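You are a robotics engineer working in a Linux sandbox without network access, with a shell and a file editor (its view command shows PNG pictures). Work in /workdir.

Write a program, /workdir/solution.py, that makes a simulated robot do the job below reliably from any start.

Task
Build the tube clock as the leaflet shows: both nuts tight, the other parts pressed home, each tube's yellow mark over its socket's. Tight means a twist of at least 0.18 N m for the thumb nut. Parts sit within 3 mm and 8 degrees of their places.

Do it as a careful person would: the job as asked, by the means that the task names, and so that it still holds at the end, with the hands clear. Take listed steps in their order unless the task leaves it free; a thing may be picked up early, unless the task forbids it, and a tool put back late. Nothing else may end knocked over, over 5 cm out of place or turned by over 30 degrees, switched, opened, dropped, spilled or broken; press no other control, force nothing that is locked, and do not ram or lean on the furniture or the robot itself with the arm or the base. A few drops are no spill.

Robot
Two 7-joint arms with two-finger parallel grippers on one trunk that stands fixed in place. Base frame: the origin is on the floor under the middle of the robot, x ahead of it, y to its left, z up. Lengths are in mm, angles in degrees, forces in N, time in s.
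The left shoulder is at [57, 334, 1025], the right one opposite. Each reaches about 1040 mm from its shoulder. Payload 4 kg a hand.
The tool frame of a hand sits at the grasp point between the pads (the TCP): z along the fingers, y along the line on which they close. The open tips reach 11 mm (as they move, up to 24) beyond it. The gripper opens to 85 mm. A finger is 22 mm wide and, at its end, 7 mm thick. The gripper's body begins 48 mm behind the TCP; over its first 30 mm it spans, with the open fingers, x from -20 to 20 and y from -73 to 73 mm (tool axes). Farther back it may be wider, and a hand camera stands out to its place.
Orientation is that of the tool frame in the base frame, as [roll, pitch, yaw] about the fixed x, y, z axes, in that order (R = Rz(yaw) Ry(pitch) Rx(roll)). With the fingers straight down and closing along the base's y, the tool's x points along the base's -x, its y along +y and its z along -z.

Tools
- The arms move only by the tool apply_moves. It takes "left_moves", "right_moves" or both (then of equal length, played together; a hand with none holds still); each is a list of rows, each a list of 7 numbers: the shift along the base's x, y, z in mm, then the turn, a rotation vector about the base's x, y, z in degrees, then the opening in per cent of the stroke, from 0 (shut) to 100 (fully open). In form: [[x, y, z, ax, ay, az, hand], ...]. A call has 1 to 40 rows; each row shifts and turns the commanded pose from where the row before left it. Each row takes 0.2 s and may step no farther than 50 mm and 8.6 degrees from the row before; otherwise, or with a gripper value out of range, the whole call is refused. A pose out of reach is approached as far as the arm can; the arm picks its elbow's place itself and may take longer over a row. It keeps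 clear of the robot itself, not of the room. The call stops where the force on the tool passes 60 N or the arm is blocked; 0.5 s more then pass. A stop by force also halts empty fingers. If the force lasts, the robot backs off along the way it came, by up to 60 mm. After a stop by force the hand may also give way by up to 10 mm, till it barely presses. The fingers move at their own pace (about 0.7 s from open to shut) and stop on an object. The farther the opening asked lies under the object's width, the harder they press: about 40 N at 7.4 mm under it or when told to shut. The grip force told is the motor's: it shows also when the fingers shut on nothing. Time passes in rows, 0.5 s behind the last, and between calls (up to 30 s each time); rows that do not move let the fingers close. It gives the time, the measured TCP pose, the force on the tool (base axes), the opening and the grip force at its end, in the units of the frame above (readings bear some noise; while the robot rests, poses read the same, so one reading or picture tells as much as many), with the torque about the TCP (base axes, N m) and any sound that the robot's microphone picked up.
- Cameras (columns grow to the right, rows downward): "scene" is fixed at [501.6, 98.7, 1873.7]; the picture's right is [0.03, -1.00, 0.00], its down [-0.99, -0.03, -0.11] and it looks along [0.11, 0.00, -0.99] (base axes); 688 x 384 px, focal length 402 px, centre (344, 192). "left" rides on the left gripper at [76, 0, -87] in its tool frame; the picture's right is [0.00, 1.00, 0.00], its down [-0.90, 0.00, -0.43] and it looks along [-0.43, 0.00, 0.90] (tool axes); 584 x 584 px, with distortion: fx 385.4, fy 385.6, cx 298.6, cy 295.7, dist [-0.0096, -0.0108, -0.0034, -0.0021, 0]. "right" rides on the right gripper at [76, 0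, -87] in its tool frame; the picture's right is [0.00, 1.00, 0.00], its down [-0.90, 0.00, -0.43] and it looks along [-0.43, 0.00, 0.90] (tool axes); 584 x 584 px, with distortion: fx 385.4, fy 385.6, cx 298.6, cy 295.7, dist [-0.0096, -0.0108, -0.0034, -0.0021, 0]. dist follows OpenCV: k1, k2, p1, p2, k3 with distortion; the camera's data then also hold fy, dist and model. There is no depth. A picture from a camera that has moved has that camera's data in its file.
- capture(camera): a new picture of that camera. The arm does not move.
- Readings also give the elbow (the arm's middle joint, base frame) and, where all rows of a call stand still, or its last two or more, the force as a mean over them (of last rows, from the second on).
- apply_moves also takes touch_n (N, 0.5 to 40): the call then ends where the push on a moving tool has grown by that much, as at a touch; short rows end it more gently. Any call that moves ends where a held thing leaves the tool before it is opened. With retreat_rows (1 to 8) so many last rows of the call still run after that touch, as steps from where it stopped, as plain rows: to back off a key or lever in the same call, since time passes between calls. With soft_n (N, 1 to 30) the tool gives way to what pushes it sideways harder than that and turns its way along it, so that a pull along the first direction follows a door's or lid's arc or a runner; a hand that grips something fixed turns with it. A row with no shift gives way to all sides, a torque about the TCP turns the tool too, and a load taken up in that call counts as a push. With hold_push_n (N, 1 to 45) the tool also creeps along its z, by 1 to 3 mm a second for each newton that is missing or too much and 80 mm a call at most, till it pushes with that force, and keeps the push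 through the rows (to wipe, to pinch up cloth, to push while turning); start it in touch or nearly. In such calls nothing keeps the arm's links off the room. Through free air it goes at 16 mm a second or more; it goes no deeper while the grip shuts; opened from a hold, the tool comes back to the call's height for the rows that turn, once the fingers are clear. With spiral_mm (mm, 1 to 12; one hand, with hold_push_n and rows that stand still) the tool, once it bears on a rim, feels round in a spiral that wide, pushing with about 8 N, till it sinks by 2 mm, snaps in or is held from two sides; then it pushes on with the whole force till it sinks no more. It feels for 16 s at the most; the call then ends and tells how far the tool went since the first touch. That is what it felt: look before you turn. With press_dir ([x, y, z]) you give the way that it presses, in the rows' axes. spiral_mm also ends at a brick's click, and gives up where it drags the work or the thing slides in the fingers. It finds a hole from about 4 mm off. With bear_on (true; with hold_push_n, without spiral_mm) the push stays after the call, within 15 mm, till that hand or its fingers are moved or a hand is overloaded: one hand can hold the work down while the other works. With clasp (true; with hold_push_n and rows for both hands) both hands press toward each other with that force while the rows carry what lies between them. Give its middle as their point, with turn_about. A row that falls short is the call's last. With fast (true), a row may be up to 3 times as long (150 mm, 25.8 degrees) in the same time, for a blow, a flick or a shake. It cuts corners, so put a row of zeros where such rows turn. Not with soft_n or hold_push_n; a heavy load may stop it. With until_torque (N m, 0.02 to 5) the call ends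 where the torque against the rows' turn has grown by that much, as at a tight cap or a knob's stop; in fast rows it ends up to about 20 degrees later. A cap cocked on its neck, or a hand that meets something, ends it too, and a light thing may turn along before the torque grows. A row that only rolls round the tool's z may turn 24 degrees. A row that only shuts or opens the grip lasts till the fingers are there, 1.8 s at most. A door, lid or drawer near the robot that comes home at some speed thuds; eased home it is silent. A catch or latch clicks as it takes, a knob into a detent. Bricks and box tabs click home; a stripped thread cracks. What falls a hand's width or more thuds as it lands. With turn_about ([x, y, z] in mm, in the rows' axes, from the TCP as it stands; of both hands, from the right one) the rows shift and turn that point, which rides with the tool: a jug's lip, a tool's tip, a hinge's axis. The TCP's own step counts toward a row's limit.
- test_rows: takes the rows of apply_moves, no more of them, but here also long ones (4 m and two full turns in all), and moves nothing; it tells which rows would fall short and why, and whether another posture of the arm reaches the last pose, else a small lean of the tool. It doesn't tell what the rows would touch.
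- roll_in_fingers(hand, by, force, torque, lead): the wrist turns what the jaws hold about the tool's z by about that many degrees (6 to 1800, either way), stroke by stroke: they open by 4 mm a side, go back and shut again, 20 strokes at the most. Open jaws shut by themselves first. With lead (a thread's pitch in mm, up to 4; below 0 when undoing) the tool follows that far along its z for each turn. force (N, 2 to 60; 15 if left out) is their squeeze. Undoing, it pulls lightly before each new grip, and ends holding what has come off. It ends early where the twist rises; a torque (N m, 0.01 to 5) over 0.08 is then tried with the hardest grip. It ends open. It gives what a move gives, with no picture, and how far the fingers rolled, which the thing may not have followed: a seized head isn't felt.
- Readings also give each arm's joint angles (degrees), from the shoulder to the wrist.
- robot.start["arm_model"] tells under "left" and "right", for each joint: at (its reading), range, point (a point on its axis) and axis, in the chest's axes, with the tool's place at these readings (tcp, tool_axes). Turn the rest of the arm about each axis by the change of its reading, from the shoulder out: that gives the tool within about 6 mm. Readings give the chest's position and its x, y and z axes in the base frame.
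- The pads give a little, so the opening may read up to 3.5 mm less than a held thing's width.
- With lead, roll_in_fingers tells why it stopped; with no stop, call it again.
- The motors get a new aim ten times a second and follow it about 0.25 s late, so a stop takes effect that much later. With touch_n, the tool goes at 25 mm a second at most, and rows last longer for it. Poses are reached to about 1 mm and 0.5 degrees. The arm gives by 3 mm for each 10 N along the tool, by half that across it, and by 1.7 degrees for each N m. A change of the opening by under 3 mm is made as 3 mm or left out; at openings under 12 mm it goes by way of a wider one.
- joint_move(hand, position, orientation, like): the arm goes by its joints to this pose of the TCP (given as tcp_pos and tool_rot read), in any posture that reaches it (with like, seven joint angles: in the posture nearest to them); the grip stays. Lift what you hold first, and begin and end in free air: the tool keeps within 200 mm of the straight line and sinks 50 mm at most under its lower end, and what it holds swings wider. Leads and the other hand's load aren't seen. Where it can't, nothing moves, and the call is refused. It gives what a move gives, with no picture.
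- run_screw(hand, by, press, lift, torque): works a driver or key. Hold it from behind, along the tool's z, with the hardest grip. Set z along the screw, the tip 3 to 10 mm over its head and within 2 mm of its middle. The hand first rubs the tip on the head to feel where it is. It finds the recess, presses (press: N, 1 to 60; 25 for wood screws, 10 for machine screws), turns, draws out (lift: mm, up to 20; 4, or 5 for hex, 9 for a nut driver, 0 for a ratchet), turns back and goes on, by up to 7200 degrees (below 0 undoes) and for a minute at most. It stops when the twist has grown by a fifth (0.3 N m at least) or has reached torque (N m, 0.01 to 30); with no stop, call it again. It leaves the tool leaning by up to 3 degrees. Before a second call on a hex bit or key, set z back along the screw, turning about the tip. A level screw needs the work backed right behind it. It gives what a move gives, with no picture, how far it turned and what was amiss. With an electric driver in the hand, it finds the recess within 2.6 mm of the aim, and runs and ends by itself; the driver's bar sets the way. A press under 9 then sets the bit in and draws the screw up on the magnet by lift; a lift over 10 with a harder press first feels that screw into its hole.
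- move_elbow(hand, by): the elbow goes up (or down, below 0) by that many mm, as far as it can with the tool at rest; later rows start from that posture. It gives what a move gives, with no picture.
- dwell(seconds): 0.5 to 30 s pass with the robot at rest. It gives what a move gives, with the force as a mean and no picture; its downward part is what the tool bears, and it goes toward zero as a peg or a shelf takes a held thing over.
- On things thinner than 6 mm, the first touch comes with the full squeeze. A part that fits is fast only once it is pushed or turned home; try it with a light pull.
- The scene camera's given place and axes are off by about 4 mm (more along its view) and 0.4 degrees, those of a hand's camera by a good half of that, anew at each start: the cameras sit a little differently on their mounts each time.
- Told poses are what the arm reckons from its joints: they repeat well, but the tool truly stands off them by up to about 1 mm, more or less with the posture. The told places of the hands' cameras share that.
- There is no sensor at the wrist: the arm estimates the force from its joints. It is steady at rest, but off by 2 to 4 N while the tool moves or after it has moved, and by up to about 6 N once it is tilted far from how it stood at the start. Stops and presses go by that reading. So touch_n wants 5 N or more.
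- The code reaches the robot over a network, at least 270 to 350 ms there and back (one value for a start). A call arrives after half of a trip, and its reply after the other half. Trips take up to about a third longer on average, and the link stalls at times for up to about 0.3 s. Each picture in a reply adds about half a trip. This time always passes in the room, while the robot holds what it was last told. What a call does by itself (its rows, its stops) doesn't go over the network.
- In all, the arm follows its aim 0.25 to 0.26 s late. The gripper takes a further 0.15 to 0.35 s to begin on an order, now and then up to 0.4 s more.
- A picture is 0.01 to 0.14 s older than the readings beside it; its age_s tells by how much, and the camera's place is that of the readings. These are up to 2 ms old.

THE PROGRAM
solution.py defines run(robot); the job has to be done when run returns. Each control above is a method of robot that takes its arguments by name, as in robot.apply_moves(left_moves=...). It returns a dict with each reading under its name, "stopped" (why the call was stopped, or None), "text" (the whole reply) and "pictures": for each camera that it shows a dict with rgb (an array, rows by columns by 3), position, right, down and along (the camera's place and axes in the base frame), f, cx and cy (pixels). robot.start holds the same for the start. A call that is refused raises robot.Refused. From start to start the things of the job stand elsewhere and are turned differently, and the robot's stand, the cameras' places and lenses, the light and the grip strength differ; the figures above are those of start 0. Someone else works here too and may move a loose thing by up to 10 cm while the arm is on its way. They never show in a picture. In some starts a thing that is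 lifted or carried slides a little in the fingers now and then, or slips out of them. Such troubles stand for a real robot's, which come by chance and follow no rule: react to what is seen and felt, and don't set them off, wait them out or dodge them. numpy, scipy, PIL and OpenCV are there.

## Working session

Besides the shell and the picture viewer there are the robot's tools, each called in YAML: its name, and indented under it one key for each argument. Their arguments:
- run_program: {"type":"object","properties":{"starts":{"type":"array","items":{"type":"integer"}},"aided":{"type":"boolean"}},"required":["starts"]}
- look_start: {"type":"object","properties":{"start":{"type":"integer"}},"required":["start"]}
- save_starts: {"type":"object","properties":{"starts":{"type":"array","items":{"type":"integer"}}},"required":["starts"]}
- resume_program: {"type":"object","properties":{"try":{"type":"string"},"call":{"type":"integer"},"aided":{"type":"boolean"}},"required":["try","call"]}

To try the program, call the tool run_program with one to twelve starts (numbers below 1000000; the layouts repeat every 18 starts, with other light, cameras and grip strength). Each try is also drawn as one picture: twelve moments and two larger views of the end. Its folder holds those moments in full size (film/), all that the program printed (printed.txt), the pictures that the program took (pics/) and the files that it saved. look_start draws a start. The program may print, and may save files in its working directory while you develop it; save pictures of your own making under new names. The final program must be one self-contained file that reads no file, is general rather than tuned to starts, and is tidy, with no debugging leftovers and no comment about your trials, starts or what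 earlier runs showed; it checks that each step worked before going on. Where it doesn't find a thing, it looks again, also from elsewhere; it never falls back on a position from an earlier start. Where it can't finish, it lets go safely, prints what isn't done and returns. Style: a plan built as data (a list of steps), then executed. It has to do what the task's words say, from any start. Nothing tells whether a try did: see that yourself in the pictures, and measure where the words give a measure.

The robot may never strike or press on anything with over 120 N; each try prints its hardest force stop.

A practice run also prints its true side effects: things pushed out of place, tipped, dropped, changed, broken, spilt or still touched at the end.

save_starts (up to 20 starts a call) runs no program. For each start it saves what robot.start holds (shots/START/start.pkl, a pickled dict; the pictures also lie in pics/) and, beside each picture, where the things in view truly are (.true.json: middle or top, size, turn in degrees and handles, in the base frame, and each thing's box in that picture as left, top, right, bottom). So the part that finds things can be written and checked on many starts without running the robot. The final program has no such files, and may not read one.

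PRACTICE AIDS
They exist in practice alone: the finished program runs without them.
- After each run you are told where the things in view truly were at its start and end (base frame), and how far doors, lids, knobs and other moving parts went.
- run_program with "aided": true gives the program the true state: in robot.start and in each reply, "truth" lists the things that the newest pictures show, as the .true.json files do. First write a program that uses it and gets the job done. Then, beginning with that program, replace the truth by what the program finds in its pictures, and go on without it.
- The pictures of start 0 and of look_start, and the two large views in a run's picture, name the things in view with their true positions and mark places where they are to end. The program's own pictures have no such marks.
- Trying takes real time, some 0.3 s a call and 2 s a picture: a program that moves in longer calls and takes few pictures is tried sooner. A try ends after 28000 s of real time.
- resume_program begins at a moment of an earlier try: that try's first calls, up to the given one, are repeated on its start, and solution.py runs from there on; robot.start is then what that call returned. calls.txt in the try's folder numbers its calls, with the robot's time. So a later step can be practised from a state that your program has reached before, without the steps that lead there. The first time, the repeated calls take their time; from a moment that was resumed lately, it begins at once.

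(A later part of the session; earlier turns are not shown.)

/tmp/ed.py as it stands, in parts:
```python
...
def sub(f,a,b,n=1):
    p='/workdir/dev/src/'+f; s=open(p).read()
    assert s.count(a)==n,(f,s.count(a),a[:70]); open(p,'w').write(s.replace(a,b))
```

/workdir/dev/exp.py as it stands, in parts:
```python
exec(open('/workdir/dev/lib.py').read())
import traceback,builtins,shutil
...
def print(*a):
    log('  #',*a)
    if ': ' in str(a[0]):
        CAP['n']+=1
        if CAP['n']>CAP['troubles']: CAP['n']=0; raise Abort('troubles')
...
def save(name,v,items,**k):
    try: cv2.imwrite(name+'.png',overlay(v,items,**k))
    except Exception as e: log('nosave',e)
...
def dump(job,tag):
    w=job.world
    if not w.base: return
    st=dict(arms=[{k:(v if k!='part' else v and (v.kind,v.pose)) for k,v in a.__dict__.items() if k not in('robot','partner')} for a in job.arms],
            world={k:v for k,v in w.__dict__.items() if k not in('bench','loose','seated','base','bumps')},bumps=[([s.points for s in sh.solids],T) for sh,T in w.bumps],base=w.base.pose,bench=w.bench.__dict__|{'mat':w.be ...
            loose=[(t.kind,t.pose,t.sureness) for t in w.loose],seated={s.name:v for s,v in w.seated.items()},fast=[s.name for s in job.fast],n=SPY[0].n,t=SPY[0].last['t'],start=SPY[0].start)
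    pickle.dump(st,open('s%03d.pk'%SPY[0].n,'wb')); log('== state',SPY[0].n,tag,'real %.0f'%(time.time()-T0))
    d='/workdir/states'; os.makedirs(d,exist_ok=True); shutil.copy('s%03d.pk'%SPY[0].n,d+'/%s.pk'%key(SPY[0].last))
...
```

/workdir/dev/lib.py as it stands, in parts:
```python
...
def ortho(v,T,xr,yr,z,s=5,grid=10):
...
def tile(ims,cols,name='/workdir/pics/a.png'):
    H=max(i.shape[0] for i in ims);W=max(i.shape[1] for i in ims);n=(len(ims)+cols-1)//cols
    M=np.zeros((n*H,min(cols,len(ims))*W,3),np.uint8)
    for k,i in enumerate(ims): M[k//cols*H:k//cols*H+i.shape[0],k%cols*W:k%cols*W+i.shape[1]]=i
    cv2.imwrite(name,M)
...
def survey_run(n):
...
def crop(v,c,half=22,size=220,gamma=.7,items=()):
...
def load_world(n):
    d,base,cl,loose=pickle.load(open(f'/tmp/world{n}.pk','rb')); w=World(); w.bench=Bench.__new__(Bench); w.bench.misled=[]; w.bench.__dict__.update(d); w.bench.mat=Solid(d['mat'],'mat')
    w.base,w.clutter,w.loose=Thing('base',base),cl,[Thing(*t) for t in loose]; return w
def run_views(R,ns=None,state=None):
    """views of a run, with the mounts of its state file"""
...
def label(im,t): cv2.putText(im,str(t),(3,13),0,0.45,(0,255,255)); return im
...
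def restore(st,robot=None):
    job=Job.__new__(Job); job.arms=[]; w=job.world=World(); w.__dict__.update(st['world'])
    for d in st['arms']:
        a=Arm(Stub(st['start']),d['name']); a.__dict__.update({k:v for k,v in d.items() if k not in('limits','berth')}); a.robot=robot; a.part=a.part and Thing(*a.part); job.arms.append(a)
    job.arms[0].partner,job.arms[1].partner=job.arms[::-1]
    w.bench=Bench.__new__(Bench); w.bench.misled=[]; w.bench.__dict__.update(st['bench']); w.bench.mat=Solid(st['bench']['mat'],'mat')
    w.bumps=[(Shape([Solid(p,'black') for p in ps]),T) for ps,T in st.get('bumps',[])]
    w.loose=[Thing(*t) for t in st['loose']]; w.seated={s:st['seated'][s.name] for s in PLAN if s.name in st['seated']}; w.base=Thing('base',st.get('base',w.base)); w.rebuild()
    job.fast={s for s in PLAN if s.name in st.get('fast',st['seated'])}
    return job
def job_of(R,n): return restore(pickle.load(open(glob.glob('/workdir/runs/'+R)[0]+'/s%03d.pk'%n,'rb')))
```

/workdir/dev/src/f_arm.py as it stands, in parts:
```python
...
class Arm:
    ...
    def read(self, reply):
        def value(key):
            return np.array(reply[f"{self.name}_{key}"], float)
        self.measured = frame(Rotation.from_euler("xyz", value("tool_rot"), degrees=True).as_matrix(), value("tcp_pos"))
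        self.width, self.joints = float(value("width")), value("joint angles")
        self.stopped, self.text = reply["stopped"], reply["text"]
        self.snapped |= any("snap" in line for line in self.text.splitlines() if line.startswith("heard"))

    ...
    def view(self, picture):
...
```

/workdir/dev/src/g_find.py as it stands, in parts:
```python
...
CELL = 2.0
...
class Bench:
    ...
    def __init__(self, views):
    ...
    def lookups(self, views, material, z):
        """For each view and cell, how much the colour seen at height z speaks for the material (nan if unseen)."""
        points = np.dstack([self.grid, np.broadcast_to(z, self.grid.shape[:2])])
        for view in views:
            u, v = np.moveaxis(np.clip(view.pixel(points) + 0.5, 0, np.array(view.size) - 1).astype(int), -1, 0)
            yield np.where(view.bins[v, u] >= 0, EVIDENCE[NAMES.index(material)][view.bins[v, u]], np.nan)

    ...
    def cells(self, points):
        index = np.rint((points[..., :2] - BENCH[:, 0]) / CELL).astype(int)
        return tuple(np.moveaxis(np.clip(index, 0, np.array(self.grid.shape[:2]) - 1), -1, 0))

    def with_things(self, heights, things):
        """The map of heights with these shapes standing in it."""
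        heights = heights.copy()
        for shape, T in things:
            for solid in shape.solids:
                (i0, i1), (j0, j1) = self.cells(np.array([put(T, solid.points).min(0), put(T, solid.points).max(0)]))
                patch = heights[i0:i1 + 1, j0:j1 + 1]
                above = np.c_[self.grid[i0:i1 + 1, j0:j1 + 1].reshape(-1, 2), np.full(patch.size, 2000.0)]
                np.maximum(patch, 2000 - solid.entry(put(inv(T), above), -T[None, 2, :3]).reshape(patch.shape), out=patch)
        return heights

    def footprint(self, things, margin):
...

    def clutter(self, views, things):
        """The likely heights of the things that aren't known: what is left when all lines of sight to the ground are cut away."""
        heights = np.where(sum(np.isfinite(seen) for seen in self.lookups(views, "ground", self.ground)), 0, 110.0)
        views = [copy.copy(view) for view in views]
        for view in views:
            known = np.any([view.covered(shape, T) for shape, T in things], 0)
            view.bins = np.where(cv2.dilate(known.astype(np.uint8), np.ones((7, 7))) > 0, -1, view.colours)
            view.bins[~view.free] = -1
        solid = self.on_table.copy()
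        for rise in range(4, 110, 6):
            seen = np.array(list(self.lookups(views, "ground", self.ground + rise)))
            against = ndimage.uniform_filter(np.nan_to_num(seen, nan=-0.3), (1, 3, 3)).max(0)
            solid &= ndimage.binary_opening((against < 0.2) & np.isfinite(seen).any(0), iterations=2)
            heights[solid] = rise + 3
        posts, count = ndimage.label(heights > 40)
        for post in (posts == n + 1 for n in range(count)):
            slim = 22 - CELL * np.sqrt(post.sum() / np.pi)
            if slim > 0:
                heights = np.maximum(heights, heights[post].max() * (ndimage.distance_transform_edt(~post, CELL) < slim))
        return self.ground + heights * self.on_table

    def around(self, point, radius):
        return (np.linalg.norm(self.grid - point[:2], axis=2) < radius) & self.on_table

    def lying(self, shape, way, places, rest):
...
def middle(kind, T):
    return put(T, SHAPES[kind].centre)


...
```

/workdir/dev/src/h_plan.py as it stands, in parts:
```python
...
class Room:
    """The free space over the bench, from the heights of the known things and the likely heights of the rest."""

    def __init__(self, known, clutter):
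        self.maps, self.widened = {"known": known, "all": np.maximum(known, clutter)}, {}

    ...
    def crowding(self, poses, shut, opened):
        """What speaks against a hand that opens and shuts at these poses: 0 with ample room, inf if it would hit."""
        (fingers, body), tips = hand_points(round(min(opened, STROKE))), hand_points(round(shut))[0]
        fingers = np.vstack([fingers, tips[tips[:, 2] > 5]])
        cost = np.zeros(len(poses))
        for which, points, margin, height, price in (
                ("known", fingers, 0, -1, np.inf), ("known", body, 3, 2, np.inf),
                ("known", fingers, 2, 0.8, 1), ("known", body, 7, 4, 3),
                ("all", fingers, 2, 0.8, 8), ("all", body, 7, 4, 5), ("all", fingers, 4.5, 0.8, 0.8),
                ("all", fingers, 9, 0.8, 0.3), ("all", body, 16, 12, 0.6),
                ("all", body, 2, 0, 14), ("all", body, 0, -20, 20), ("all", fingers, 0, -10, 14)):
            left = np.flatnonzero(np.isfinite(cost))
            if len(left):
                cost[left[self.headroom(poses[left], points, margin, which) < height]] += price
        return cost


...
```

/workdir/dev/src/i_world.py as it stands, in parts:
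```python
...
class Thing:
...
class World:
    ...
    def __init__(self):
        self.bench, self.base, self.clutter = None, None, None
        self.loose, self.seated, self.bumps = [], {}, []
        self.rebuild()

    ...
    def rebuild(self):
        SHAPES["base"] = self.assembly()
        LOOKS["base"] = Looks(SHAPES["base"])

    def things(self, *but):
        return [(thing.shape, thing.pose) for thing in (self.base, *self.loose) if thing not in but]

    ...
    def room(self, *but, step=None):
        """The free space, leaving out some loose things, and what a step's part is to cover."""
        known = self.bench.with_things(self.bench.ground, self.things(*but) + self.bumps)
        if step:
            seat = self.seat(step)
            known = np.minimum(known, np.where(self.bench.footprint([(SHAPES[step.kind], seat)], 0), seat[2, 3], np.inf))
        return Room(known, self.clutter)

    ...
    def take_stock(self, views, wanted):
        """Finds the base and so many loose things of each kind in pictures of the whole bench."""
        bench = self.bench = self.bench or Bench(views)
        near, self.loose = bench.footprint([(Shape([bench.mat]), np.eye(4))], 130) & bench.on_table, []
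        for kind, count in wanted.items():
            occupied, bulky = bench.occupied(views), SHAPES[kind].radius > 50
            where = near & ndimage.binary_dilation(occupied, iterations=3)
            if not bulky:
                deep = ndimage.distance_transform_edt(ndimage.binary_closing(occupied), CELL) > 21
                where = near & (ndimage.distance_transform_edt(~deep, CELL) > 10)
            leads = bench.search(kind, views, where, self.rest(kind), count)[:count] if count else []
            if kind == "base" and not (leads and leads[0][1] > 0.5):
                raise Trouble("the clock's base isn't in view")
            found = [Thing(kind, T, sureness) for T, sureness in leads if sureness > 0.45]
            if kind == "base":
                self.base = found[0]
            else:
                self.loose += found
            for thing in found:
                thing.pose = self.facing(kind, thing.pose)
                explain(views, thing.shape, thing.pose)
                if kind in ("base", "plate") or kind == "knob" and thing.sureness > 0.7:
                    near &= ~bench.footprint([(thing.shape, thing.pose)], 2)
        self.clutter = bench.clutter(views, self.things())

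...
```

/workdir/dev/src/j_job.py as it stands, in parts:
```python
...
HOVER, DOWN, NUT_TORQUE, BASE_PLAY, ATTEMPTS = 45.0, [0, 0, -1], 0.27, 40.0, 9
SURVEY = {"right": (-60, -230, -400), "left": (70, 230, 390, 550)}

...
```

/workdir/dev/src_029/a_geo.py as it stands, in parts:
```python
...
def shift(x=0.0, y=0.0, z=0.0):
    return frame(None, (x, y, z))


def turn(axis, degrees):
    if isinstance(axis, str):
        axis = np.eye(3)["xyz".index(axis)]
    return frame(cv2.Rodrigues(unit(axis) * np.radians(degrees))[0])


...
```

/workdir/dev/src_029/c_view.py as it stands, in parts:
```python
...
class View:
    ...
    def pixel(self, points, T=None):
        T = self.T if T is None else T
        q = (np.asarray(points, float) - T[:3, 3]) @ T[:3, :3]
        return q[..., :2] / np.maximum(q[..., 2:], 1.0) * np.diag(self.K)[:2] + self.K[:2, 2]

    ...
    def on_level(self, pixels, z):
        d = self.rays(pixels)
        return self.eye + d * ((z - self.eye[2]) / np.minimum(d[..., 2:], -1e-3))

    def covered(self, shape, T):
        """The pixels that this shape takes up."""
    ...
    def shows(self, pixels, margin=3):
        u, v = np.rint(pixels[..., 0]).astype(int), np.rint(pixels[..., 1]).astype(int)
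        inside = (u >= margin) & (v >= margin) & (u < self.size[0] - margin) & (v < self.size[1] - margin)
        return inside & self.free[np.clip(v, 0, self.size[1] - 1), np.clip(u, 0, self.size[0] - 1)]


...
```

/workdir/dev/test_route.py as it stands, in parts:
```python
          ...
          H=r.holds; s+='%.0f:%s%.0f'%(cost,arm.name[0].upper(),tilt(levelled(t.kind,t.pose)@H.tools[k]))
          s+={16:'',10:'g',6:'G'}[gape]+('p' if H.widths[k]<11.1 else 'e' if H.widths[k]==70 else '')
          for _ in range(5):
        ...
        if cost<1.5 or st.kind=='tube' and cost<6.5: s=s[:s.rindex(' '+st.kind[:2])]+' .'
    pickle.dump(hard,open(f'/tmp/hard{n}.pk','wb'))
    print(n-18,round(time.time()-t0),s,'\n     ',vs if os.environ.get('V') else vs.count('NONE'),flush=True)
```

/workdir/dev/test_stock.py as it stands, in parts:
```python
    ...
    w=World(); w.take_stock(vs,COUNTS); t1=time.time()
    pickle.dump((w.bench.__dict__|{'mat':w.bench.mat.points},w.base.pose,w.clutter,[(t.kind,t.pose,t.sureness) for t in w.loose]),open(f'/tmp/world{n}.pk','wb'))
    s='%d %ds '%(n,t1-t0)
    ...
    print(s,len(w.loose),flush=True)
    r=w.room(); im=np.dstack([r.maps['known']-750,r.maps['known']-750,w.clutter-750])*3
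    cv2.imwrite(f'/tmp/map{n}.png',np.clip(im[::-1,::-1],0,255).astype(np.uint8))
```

```bash
cd /workdir; ls /tmp/world*.pk | wc -l; sed -i "s/'e' if H.widths\[k\]==70 else '')/'e' if H.widths[k]==70 else 'PINCH' if H.flaws[k]>5 else '')/" dev/test_route.py; (python3 dev/test_route.py 18 19 20 21 22 23 24 25 26 > /tmp/ra.txt 2>&1 &); python3 dev/test_route.py 27 28 29 30 31 32 33 34 35 > /tmp/rb.txt 2>&1; sleep 20; cat /tmp/ra.txt /tmp/rb.txt | grep -v '^ *0$'
```

```text
18
0 38  dr5:R0_ ti12:R19>L_ . . . . . . . . . . . tu7:L15>R/0 tu42:L30>R>L/0 tu51:L15g>R>L/0 
1 43  . . po8:R17_ . . . . . . . . . tu7:L15>R/0 tu9:L1>R^>L/0 tu8:L3>R>L^/0 tu9:L1>R^>L/7 
2 49  . . po2:R8/8 . . . . . . . . . tu8:L2p>R/7 tu9:L3>R^>L/0 tu12:L15>R/0 tu33:L16>R>L/0 
3 36  dr7:R28>L/0 ti7:R8_ . . nu5:R2_ . . kn3:R4g/7 . . . . . . tu9:L1>R>L/8 tu67:L23>R/0 
4 35  . . . . nu5:R6_ nu29:R30_ . . . . . . . tu7:R17>L^/0 tu17:L1e~ tu22:L1PINCH~ 
5 33  . ti5:R15/15 po11:R19g>L/15 . . . . . . . . tu9:L16>R>L/0 tu11:L1g>R>L^/0 tu19:L31e~ tu20:L0G>R>L^/0 tu58:L29g>R>L^/8 
6 41  dr3:L8/15 ti7:L15g_ . . . . . . . . . . . . tu16:R15e~ tu16:L0e>R>L/0 
7 36  . ti4:R15/15 po12:R1>L/15 . nu5:R5_ nu8:L18g_ kn2:R15/15 . . . . . . tu8:L1gp>R/0 tu17:L0e~ tu28:L30GPINCH~ 
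8 27  . . . . nu5:R2_ nu19:L23_ . . . . . . . . tu9:L1>R>L/0 tu35:L17e>R^>L/0 
9 41  . ti6:R7_ . . . . . . . . . tu7:L7>R/15 . tu9:L0>R^>L/0 tu9:R0>L^>R/0 tu16:L0e~ 
10 31  dr6:L20_ . . . nu5:R1_ nu21:R21G_ kn2:R15/15 kn13:R14~ . . . . . tu9:L15>R/0 tu10:L0Gp>R/0 tu17:L3e>R>L/7 
11 32  dr6:R7_ ti5:R0_ po6:R15>L/0 . . . . . . . . . . . tu8:L0>R^>L/0 tu21:L15G>R^>L/0 
12 35  . ti7:R6_ po5:R1_ . . . . . . . . . . . . tu7:L15>R/0 
13 33  dr9:R23_ . . . . nu6:L7_ . . . . . . . tu9:L1>R^>L/0 tu9:L2g>R^>L/0 tu22:L1PINCH~ 
14 36  . . . . . . . . . . . . . tu8:L3>R>L/0 tu14:L15G>R>L^/7 tu22:L0PINCH~ 
15 37  dr5:R0_ ti5:R1_ . . . nu18:L19_ . . . . . . tu7:L30>R/15 tu7:L29>R/7 tu16:L15e~ tu17:L15>R/0 
16 42  dr3:L1G/0 . . . nu5:R5_ nu5:R13_ . . . . . . . tu9:L11>R>L/0 . tu21:L3e>R^>L/0 
17 39  dr2:L8/7 . po18:R30g~ . . . . . . . . . . tu9:L2g>R^>L/0 tu11:L15>R^>L/0 tu22:L15>R>L/0 
```

```bash
cd /workdir; cat > /tmp/t5.py <<'E'
exec(open('/workdir/dev/lib.py').read())
ims=[]
for n in range(18,36):
    hard=[h for h in pickle.load(open(f'/tmp/hard{n}.pk','rb')) if h[2]>26]
    if not hard: continue
    arms,S,C,T=survey_run(n); vs=[a.view(p['pic']) for a,p in S]; w=load_world(n)
    for kind,P,cost,maps in hard:
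        c=middle(kind,P); v=min([v for v in vs if v.shows(v.pixel(c))],key=lambda v:np.linalg.norm(v.eye-c))
        o=ortho(v,shift(*c[:2])@turn('z',-90),(-90,90),(-90,90),765,s=1.4,grid=1000)
        ims.append(label(o,f'L{n-18} {kind} {cost:.0f}'))
        X,Y=np.meshgrid(np.arange(-90,90,1/1.4),np.arange(90,-90,-1/1.4)); ij=w.bench.cells(np.dstack([c[0]+Y,c[1]-X]))
        k,cl=maps['known'][ij]-750,w.clutter[ij]-750; im=np.clip(np.dstack([k*3,k*3,cl*2.2]),0,255).astype(np.uint8)
        p=put(P,SHAPES[kind].hull)
        for q in p: cv2.circle(im,(int((c[1]-q[1]+90)*1.4),int((c[0]-q[0]+90)*1.4)),1,(0,255,0))
        ims.append(im)
tile(ims,6)
E
python3 /tmp/t5.py
```

```text
(no output)
```

View /workdir/pics/a.png

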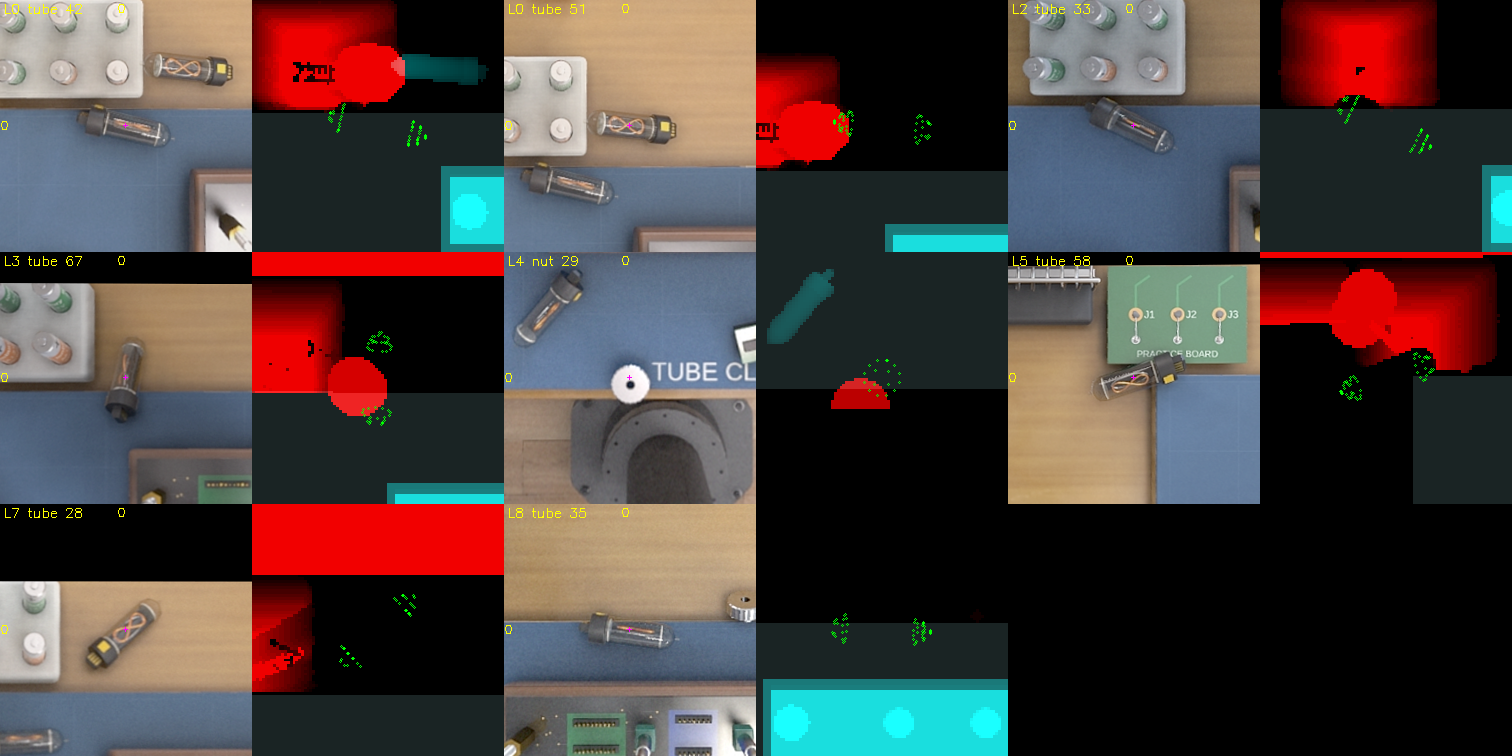

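```bash
cd /workdir; cat > /tmp/t6.py <<'E'
exec(open('/workdir/dev/lib.py').read())
import inspect
src=open('/workdir/dev/src/g_find.py').read(); a=src.index('    def clutter'); b=src.index('        posts, count'); 
import textwrap; exec(textwrap.dedent(src[a:b])+'    return heights\n')
for n in map(int,sys.argv[1:]):
    arms,S,C,T=survey_run(n); vs=[a.view(p['pic']) for a,p in S]; w=load_world(n)
    h=clutter(w.bench,vs,w.things())*w.bench.on_table; np.save(f'/tmp/h{n}.npy',h)
E
(python3 /tmp/t6.py 18 19 20 21 22 23 24 25 26 &); python3 /tmp/t6.py 27 28 29 30 31 32 33 34 35; sleep 8; cat > /tmp/t7.py <<'E'
exec(open('/workdir/dev/lib.py').read())
ims=[]
for n in range(18,36):
    h=np.load(f'/tmp/h{n}.npy'); w=load_world(n); L,c=ndimage.label(h>40); s=''
    for k in range(1,c+1):
        m=L==k; p=w.bench.grid[m].mean(0)
        if m.sum()<1200 and p[0]<880 and abs(p[1])<600: s+=' (%d,%d)a%d h%d;'%(*p,m.sum()*4,h[m].max())
    print(n-18,s)
    r=w.room(); im=np.clip(np.dstack([(r.maps['known']-750)*3,(r.maps['known']-750)*3,h*2.2]),0,255).astype(np.uint8)[::-1,::-1]
    ims.append(label(cv2.resize(im,None,fx=0.76,fy=0.76,interpolation=cv2.INTER_AREA),n-18))
tile(ims,3)
E
python3 /tmp/t7.py
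```

```text
0  (632,-447)a308 h109; (787,226)a16 h109; (787,234)a12 h109; (788,230)a4 h109; (825,498)a16 h85; (848,-46)a4 h55;
1  (584,-559)a1476 h109; (803,-150)a340 h79; (853,359)a856 h79; (842,-149)a156 h55; (859,134)a1312 h79; (868,265)a1360 h85;
2  (628,-392)a256 h109; (860,-6)a1076 h109;
3  (815,150)a20 h97; (852,422)a4 h109; (859,448)a8 h97;
4  (446,-528)a308 h110; (442,88)a4 h85; (573,-504)a356 h109; (583,-523)a436 h73; (586,-487)a216 h109; (734,220)a4 h91; (804,-97)a72 h43; (841,-111)a56 h55; (848,422)a572 h85; (842,-94)a4 h43; (844,-98)a16 h43; (861,184)a1388 h85; (869,316)a1304 h85; (862,404)a4 h49; (864,402)a4 h43; (874,418)a140 h55;
5  (688,-442)a76 h109; (849,446)a4372 h109; (852,496)a4 h103; (866,490)a4 h73;
6  (631,-445)a400 h109; (848,-58)a180 h109; (848,-44)a4 h61; (850,-46)a4 h49; (865,-30)a376 h103;
7 
8  (632,-446)a444 h109; (786,220)a56 h55; (788,240)a12 h79; (849,-54)a88 h43;
9  (633,-394)a548 h109; (784,288)a4 h91; (849,-1)a312 h97; (878,-17)a28 h43;
10  (686,-442)a52 h109;
11  (443,-535)a252 h110; (440,-206)a28 h109; (440,-187)a8 h43; (440,-84)a4 h109; (440,83)a20 h109; (440,356)a4 h103; (583,-395)a584 h109; (803,0)a420 h97; (847,-565)a764 h85; (832,-550)a4 h85; (841,0)a244 h61; (854,510)a984 h79; (839,-505)a32 h61; (859,584)a368 h97; (859,284)a1328 h79; (867,415)a1264 h85;
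12  (629,-446)a348 h109; (790,238)a4 h73; (846,-55)a64 h49; (848,-45)a24 h67; (850,-39)a8 h67; (852,-34)a4 h43;
13  (629,-445)a296 h109; (847,-55)a64 h43;
14  (635,-498)a344 h109; (640,-526)a100 h67; (849,-100)a84 h79;
15  (635,-394)a496 h109; (830,552)a4 h49; (849,-1)a232 h91;
16  (630,-446)a332 h109; (786,220)a80 h61; (784,238)a4 h79; (788,231)a24 h67; (849,-51)a152 h67;
17  (632,-447)a372 h109; (849,-54)a116 h61;
```

View /workdir/pics/a.png

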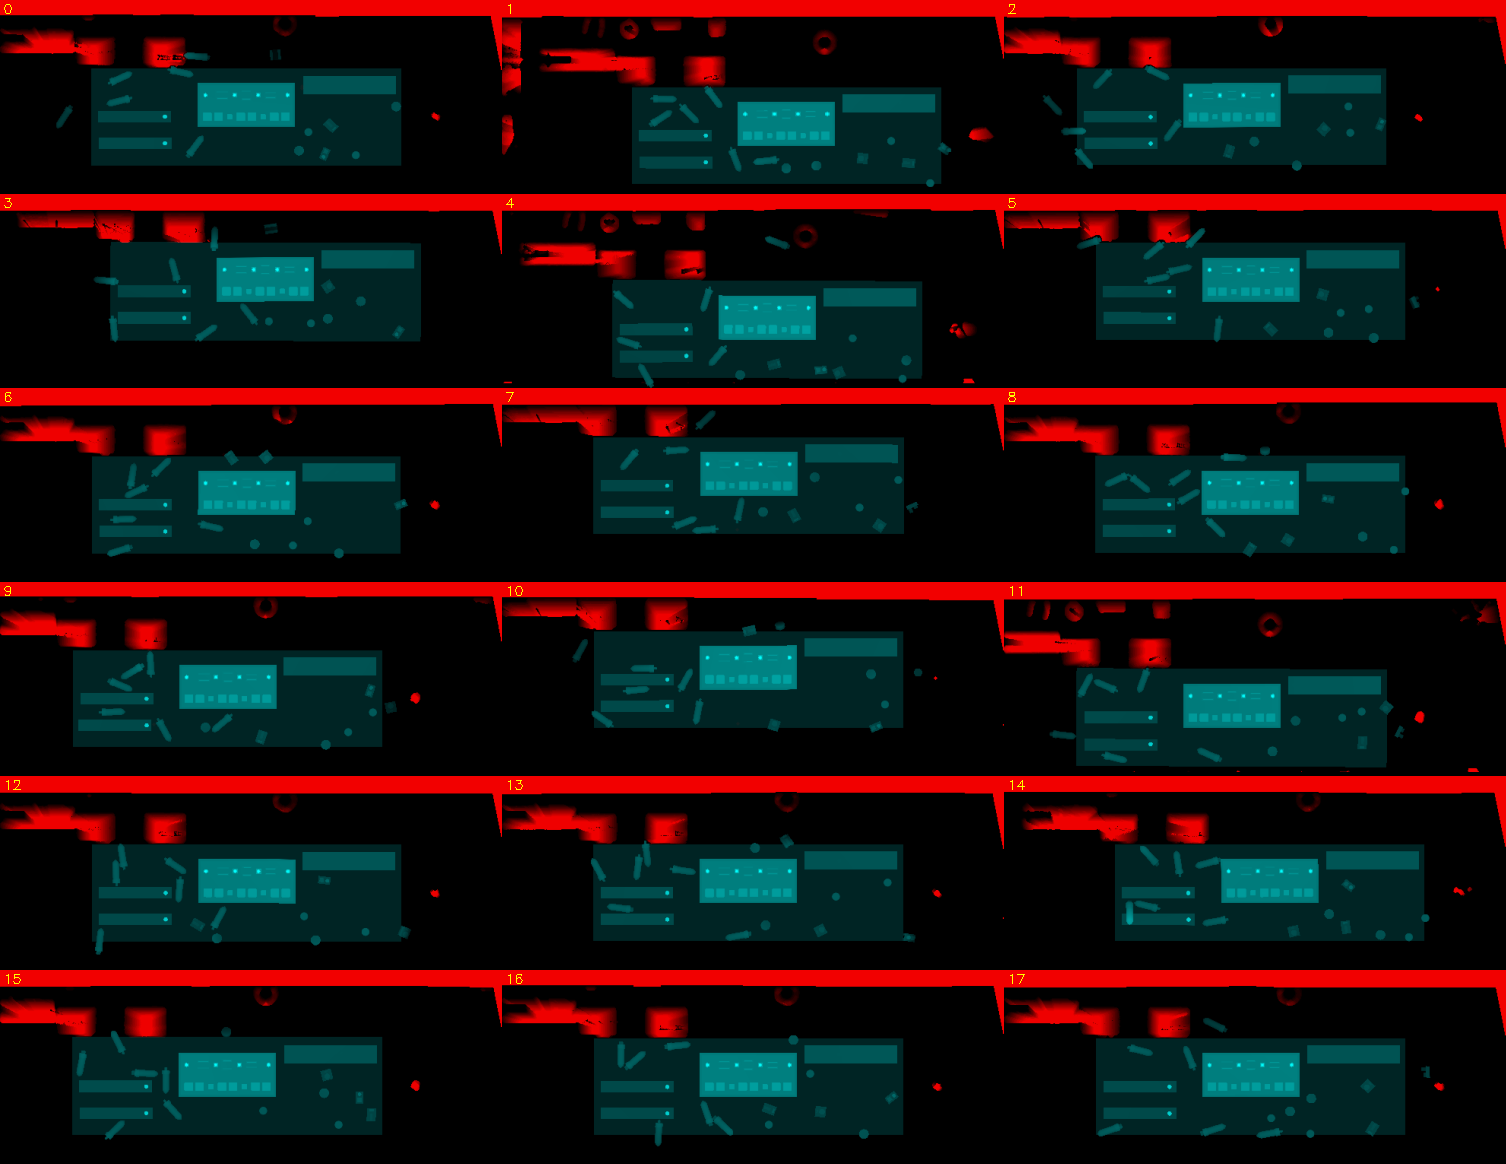

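```bash
cd /workdir; cat > /tmp/t8.py <<'E'
exec(open('/workdir/dev/lib.py').read())
ims=[]
for n in (21,25,23,28,18,22):
    arms,S,C,T=survey_run(n); vs=[a.view(p['pic']) for a,p in S]; w=load_world(n); c=w.base.pose[:3,3]+(-31,-493,40); print(n-18,c)
    row=[]
    for v in vs:
        uv=v.pixel(c)
        if (uv>-30).all() and (uv<614).all():
            im=crop(v,c,75,190,1.0); g=copy.copy(v); e=EVIDENCE[NAMES.index('ground')][v.colours]; e2=EVIDENCE[NAMES.index('wood')][v.colours]
            g.rgb=np.dstack([(e<0.2)*255,(e2<0.2)*255,~v.free*255]).astype(np.uint8); row+=[label(im,n-18),crop(g,c,75,190,1.0)]
    ims+=(row+[np.zeros((190,190,3),np.uint8)]*8)[:8]
tile(ims,8)
E
python3 /tmp/t8.py
```

```text
3 [ 683.04 -492.4   802.34]
7 [ 681.39 -443.06  800.84]
5 [ 682.   -443.08  801.72]
10 [ 682.78 -442.47  803.69]
0 [ 631.59 -442.32  801.02]
4 [ 582.58 -492.14  804.11]
```

View /workdir/pics/a.png

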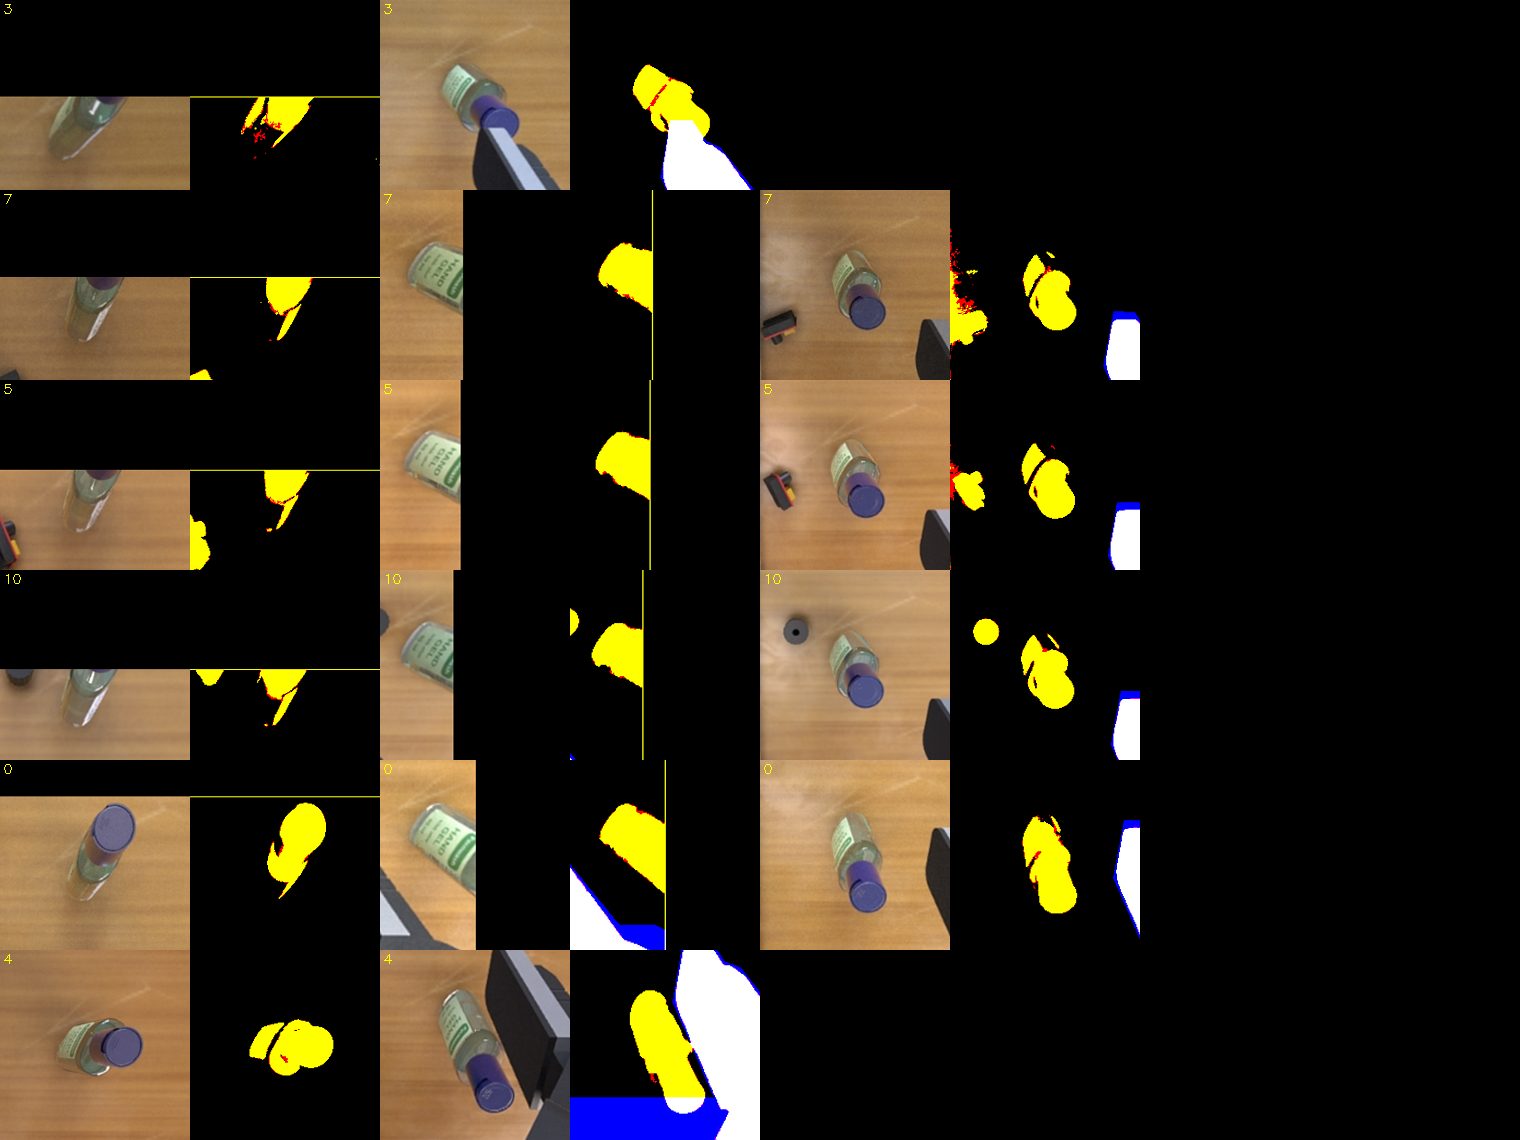

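```bash
cd /workdir; cat > /tmp/t6.py <<'E'
exec(open('/workdir/dev/lib.py').read())
def levels(self, views, things):
    views = [copy.copy(view) for view in views]
    for view in views:
        known = np.any([view.covered(shape, T) for shape, T in things], 0)
        view.bins = np.where(cv2.dilate(known.astype(np.uint8), np.ones((7, 7))) > 0, -1, view.colours)
        view.bins[~view.free] = -1
    out=[]
    for rise in range(4, 110, 6):
        seen = np.array(list(self.lookups(views, "ground", self.ground + rise)))
        against = ndimage.uniform_filter(np.nan_to_num(seen, nan=-0.3), (1, 3, 3)).max(0)
        out.append(((against < 0.2) * np.isfinite(seen).sum(0)).astype(np.int8))
    return np.array(out)
for n in sys.argv[1:]:
    if n.isdigit():
        arms,S,C,T=survey_run(int(n)); vs=[a.view(p['pic']) for a,p in S]; w=load_world(int(n))
    else:
        vs=list(run_views(n+'/',sorted(int(f[-7:-4]) for f in glob.glob(f'runs/{n}/c[0-9]*.pkl'))[:14]).values()); w=job_of(n,min(int(f[-6:-3]) for f in glob.glob(f'runs/{n}/s[0-9]*.pk'))).world
    pickle.dump((levels(w.bench,vs,w.things())*w.bench.on_table,w.room().maps['known'],w.base.pose),open(f'/tmp/lv{n}.pk','wb'))
E
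(python3 /tmp/t6.py 18 19 20 21 22 23 24 25 26 029_start1 029_start2 029_start3 029_start4 029_start6 026_start10 026_start11 &); python3 /tmp/t6.py 27 28 29 30 31 32 33 34 35 029_start7 029_start12 029_start16 029_start17 026_start14 026_start8 027_start5; sleep 8; cat > /tmp/t7.py <<'E'
exec(open('/workdir/dev/lib.py').read())
ims=[]; grid=load_world(18).bench.grid
for f in sorted(glob.glob('/tmp/lv*.pk')):
    lv,known,B=pickle.load(open(f,'rb')); filled=(lv>0).sum(0); two=(lv>1).sum(0)
    G,c=ndimage.label(ndimage.binary_dilation(filled>6,iterations=4)); s=''; P=np.zeros(G.shape,bool)
    for k in range(1,c+1):
        g=G==k; core=g&(filled>11)&(two>1)
        if g.sum()<1500 and core.any():
            p=grid[core].mean(0); b=np.linalg.norm(p-B[:2,3]-(-31,-493))
            s+=' %s g%d c%d;'%('BOTTLE(%.0f)'%b if b<40 else '(%d,%d)'%tuple(p),g.sum(),core.sum()); P|=core
    print(f[7:-3],s)
    im=np.clip(np.dstack([(known-750)*3,P*255,filled*12]),0,255).astype(np.uint8)[::-1,::-1]
    ims.append(label(cv2.resize(im,None,fx=0.57,fy=0.57,interpolation=cv2.INTER_AREA),f[7:-3]))
tile(ims,4)
E
python3 /tmp/t7.py
```

```text
026_start10  BOTTLE(2) g580 c172;
026_start11  (449,-183) g606 c77; (451,479) g1227 c149; BOTTLE(1) g456 c190; (802,0) g788 c60; (854,582) g878 c48; (853,287) g747 c122; (846,511) g680 c95; (858,416) g1095 c238;
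026_start14  (582,325) g179 c2; BOTTLE(3) g659 c188; (851,-108) g612 c36;
026_start8  BOTTLE(2) g431 c149; (762,48) g266 c12; (763,-8) g195 c14; (849,-40) g726 c17;
027_start5  BOTTLE(2) g579 c171;
029_start1  (451,-200) g1061 c212; (446,-91) g165 c18; (452,57) g863 c162; (449,190) g624 c88; (449,351) g608 c89; (805,-149) g298 c37; (851,138) g703 c109; (843,362) g711 c83; (856,275) g976 c124;
029_start12  BOTTLE(1) g431 c154; (847,-39) g595 c38;
029_start16  BOTTLE(1) g398 c135; (712,-83) g269 c2; (848,-38) g444 c9;
029_start17  BOTTLE(2) g416 c148; (764,0) g281 c1; (849,-37) g471 c18;
029_start2  BOTTLE(1) g431 c151; (845,0) g616 c45;
029_start3  BOTTLE(3) g637 c144;
029_start4  (456,-338) g630 c11; (453,-163) g802 c45; (453,0) g657 c4; (451,62) g709 c133; (450,192) g604 c115; (449,351) g634 c75; (631,697) g921 c2; BOTTLE(3) g806 c214; (692,698) g997 c1; (804,-95) g674 c27; (853,179) g707 c113; (844,416) g723 c83; (858,313) g863 c133;
029_start6  (582,361) g210 c4; BOTTLE(0) g406 c144; (848,-38) g441 c7;
029_start7  BOTTLE(2) g521 c154;
18  BOTTLE(3) g609 c141; (847,-37) g496 c20;
19  (450,-161) g361 c15; (449,14) g1013 c60; (444,193) g322 c2; (448,343) g349 c27; (447,491) g537 c86; (446,593) g940 c55; (805,-149) g592 c39; (852,136) g713 c114; (844,362) g701 c99; (859,272) g1029 c151;
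20  BOTTLE(1) g430 c146; (860,-28) g989 c51;
21  BOTTLE(1) g617 c121;
22  (448,-181) g1039 c117; (445,-90) g235 c23; (448,53) g1040 c164; (448,189) g637 c125; (448,348) g777 c114; BOTTLE(1) g799 c199; (805,-94) g697 c25; (854,182) g754 c124; (845,417) g725 c101; (859,315) g879 c158;
23  BOTTLE(3) g524 c157;
24  BOTTLE(1) g425 c160; (852,-49) g862 c116;
25  BOTTLE(1) g540 c153;
26  BOTTLE(1) g424 c154; (764,16) g610 c24; (849,-37) g491 c8;
27  BOTTLE(2) g459 c176; (845,1) g686 c50;
28  BOTTLE(3) g552 c165;
29  (447,-186) g729 c143; (441,81) g115 c6; (446,192) g746 c122; (447,350) g616 c96; BOTTLE(0) g437 c175; (802,0) g761 c53; (852,287) g731 c107; (844,511) g820 c80; (857,416) g1026 c221;
30  BOTTLE(1) g407 c143; (846,-36) g479 c21;
31  BOTTLE(1) g397 c131; (847,-37) g349 c8;
32  BOTTLE(3) g643 c164; (851,-108) g265 c18;
33  BOTTLE(2) g449 c162; (847,0) g585 c47;
34  BOTTLE(1) g413 c144; (764,-8) g504 c17; (848,-36) g511 c23;
35  BOTTLE(1) g426 c147; (847,-38) g463 c12;
```

View /workdir/pics/a.png

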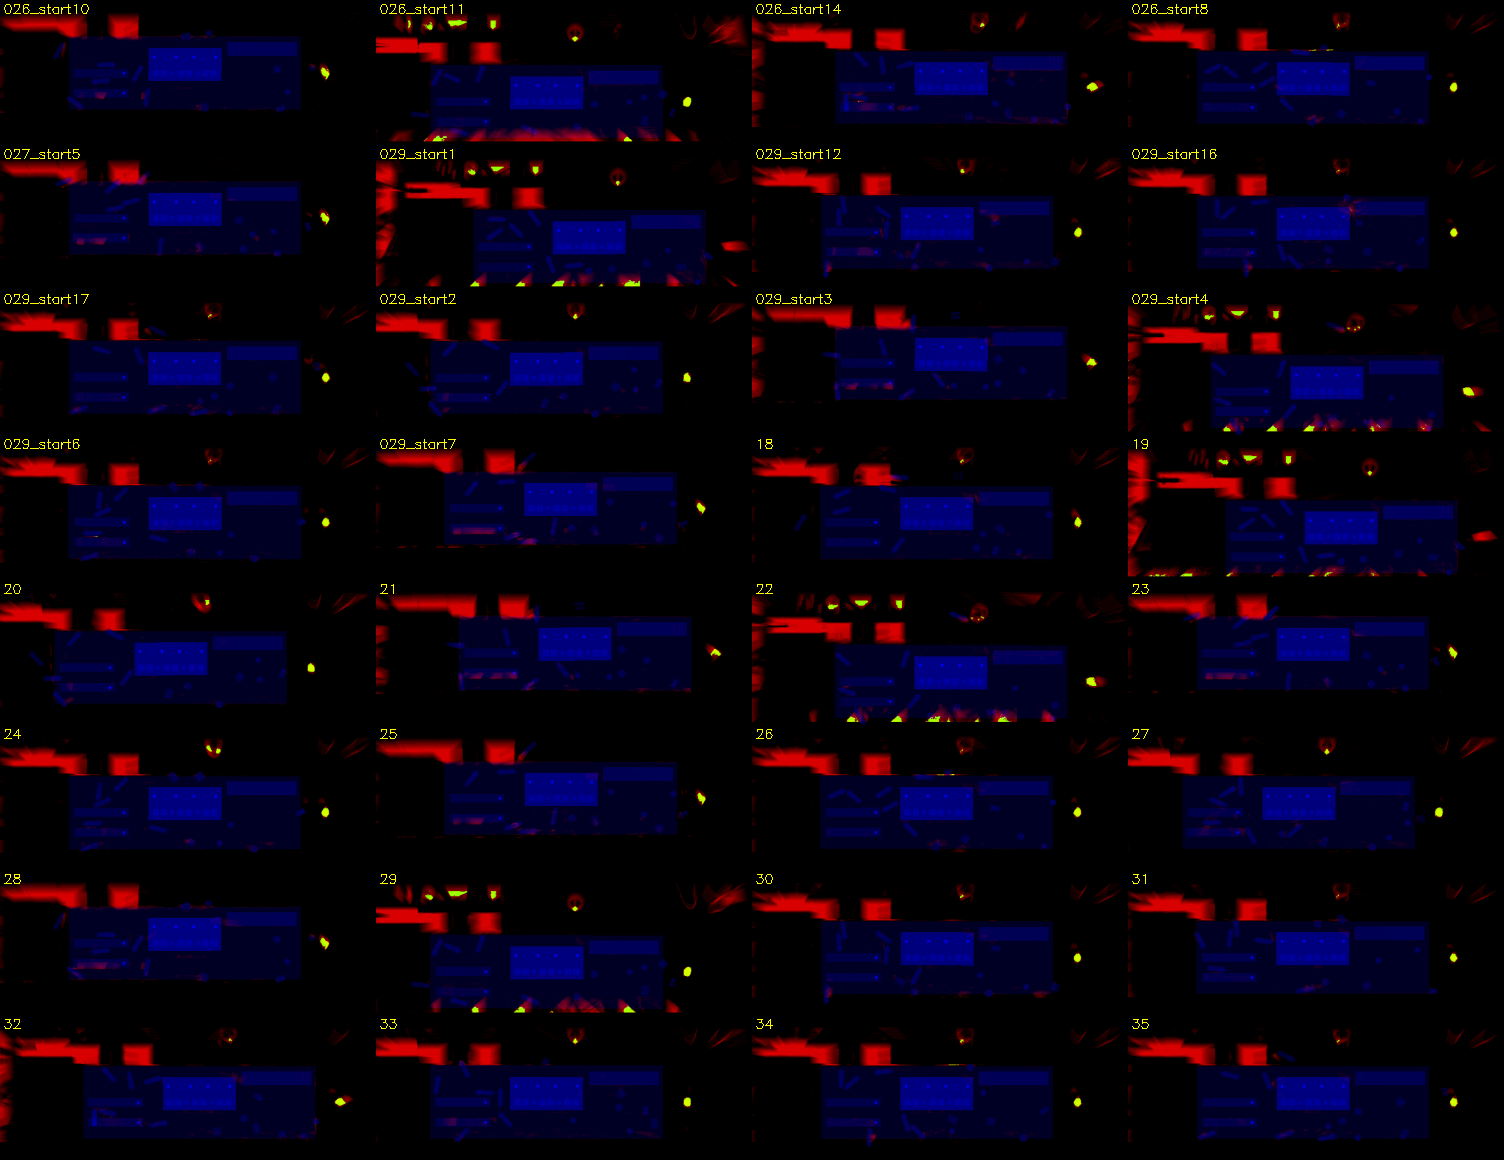

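```bash
cd /workdir; grep -n -A8 'def on_level' dev/src/c_view.py; cat > /tmp/e2.py <<'E'
exec(open('/tmp/ed.py').read())
s=open('/workdir/dev/src/g_find.py').read(); a=s.index('    def clutter('); b=s.index('    def around(')
s=s[:a]+'''    def clutter(self, views, things):
        """The things that aren't known, as two maps of heights: all that is left when the lines of sight to the ground
        are cut away, and what of it stands alone and tall, be it partly clear."""
        heights = np.where(sum(np.isfinite(seen) for seen in self.lookups(views, "ground", self.ground)), 0, 110.0)
        views, front = [copy.copy(view) for view in views], self.grid[self.on_table, 0].min()
        for view in views:
            known = np.any([view.covered(shape, T) for shape, T in things], 0)
            floor = view.on_level(np.indices(view.size).T.reshape(-1, 2), MAT_Z)[:, 0].reshape(known.shape) < front + 8
            view.bins = np.where(ndimage.maximum_filter(known, 7) | floor | ~view.free, -1, view.colours)
        solid, filled = self.on_table.copy(), 0
        for rise in range(4, 110, 6):
            seen = np.array(list(self.lookups(views, "ground", self.ground + rise)))
            against = ndimage.uniform_filter(np.nan_to_num(seen, nan=-0.3), (1, 3, 3)).max(0)
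            level = (against < 0.2) & np.isfinite(seen).any(0)
            solid &= ndimage.binary_opening(level, iterations=2)
            heights[solid], filled = rise + 3, filled + level
        (groups, count), posts = ndimage.label(ndimage.binary_dilation(filled > 6, iterations=4)), np.zeros(heights.shape)
        for group in (groups == n + 1 for n in range(count)):
            core = group & ndimage.binary_opening(filled > 11)
            if group.sum() < 1500 and core.sum() > 70:
                posts[ndimage.distance_transform_edt(~core, CELL) < 9] = 110
        return self.ground + np.array([np.maximum(heights, posts), posts]) * self.on_table

'''+s[b:]
open('/workdir/dev/src/g_find.py','w').write(s)
sub('h_plan.py','''    def __init__(self, known, clutter):
        self.maps, self.widened = {"known": known, "all": np.maximum(known, clutter)}, {}''','''    def __init__(self, known, clutter, posts):
        self.maps, self.widened = {"known": known, "all": np.maximum(known, clutter), "posts": posts}, {}''')
sub('h_plan.py','''("all", body, 2, 0, 14), ("all", body, 0, -20, 20), ("all", fingers, 0, -10, 14)):''','''("all", body, 0, -15, 3), ("posts", body, 7, 4, 10), ("posts", body, 0, 0, 30), ("posts", fingers, 0, -10, 30)):''')
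sub('i_world.py','self.bench, self.base, self.clutter = None, None, None','self.bench, self.base, self.clutter, self.posts = None, None, None, None')
sub('i_world.py','Room(known, self.clutter)','Room(known, self.clutter, self.posts)')
sub('i_world.py','self.clutter = bench.clutter','self.clutter, self.posts = bench.clutter')
sub('j_job.py','"right": (-60, -230, -400)','"right": (-60, -220, -380, -530)')
E
python3 /tmp/e2.py
python3 - <<'E'
p='/workdir/dev/lib.py'; s=open(p).read()
s=s.replace("w.base,w.clutter,w.loose=Thing('base',base),cl,","w.base,(w.clutter,w.posts),w.loose=Thing('base',base),cl,")
s=s.replace("w.base=Thing('base',st.get('base',w.base)); w.rebuild()","w.base=Thing('base',st.get('base',w.base)); w.rebuild(); w.posts=w.bench.ground if w.posts is None else w.posts")
open(p,'w').write(s)
p='/workdir/dev/test_stock.py'; s=open(p).read()
s=s.replace("w.base.pose,w.clutter,","w.base.pose,(w.clutter,w.posts),").replace("np.dstack([r.maps['known']-750,r.maps['known']-750,w.clutter-750])*3","np.dstack([r.maps['known']-750,w.posts-750,w.clutter-750])*2.2")
open(p,'w').write(s)
E
(python3 dev/test_stock.py 18 19 20 21 22 23 24 25 26 > /tmp/sa.txt 2>&1 &); timeout 560 python3 dev/test_stock.py 27 28 29 30 31 32 33 34 35 > /tmp/sb.txt 2>&1; sleep 10; cat /tmp/sa.txt /tmp/sb.txt; python3 - <<'E'
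exec(open('/workdir/dev/lib.py').read())
tile([label(cv2.resize(cv2.imread(f'/tmp/map{n}.png'),None,fx=.76,fy=.76,interpolation=cv2.INTER_AREA),n-18) for n in range(18,36)],3)
E
```

```text
34:    def on_level(self, pixels, z):
35-        d = self.rays(pixels)
36-        return self.eye + d * ((z - self.eye[2]) / np.minimum(d[..., 2:], -1e-3))
37-
38-    def covered(self, shape, T):
39-        """The pixels that this shape takes up."""
40-        mask = np.zeros(self.size[::-1], np.uint8)
41-        for solid in shape.solids:
42-            points = put(T, solid.points)
18 89s  18
19 87s  18
20 68s  18
21 76s  18
22 91s  tube92(5) power87(4) 18
23 77s  tube72(6) 18
24 66s  timer95(5) 18
27 90s  18
28 77s  nut62(3) 18
29 78s  18
30 68s  18
31 77s  18
32 86s  18
33 73s  18
```

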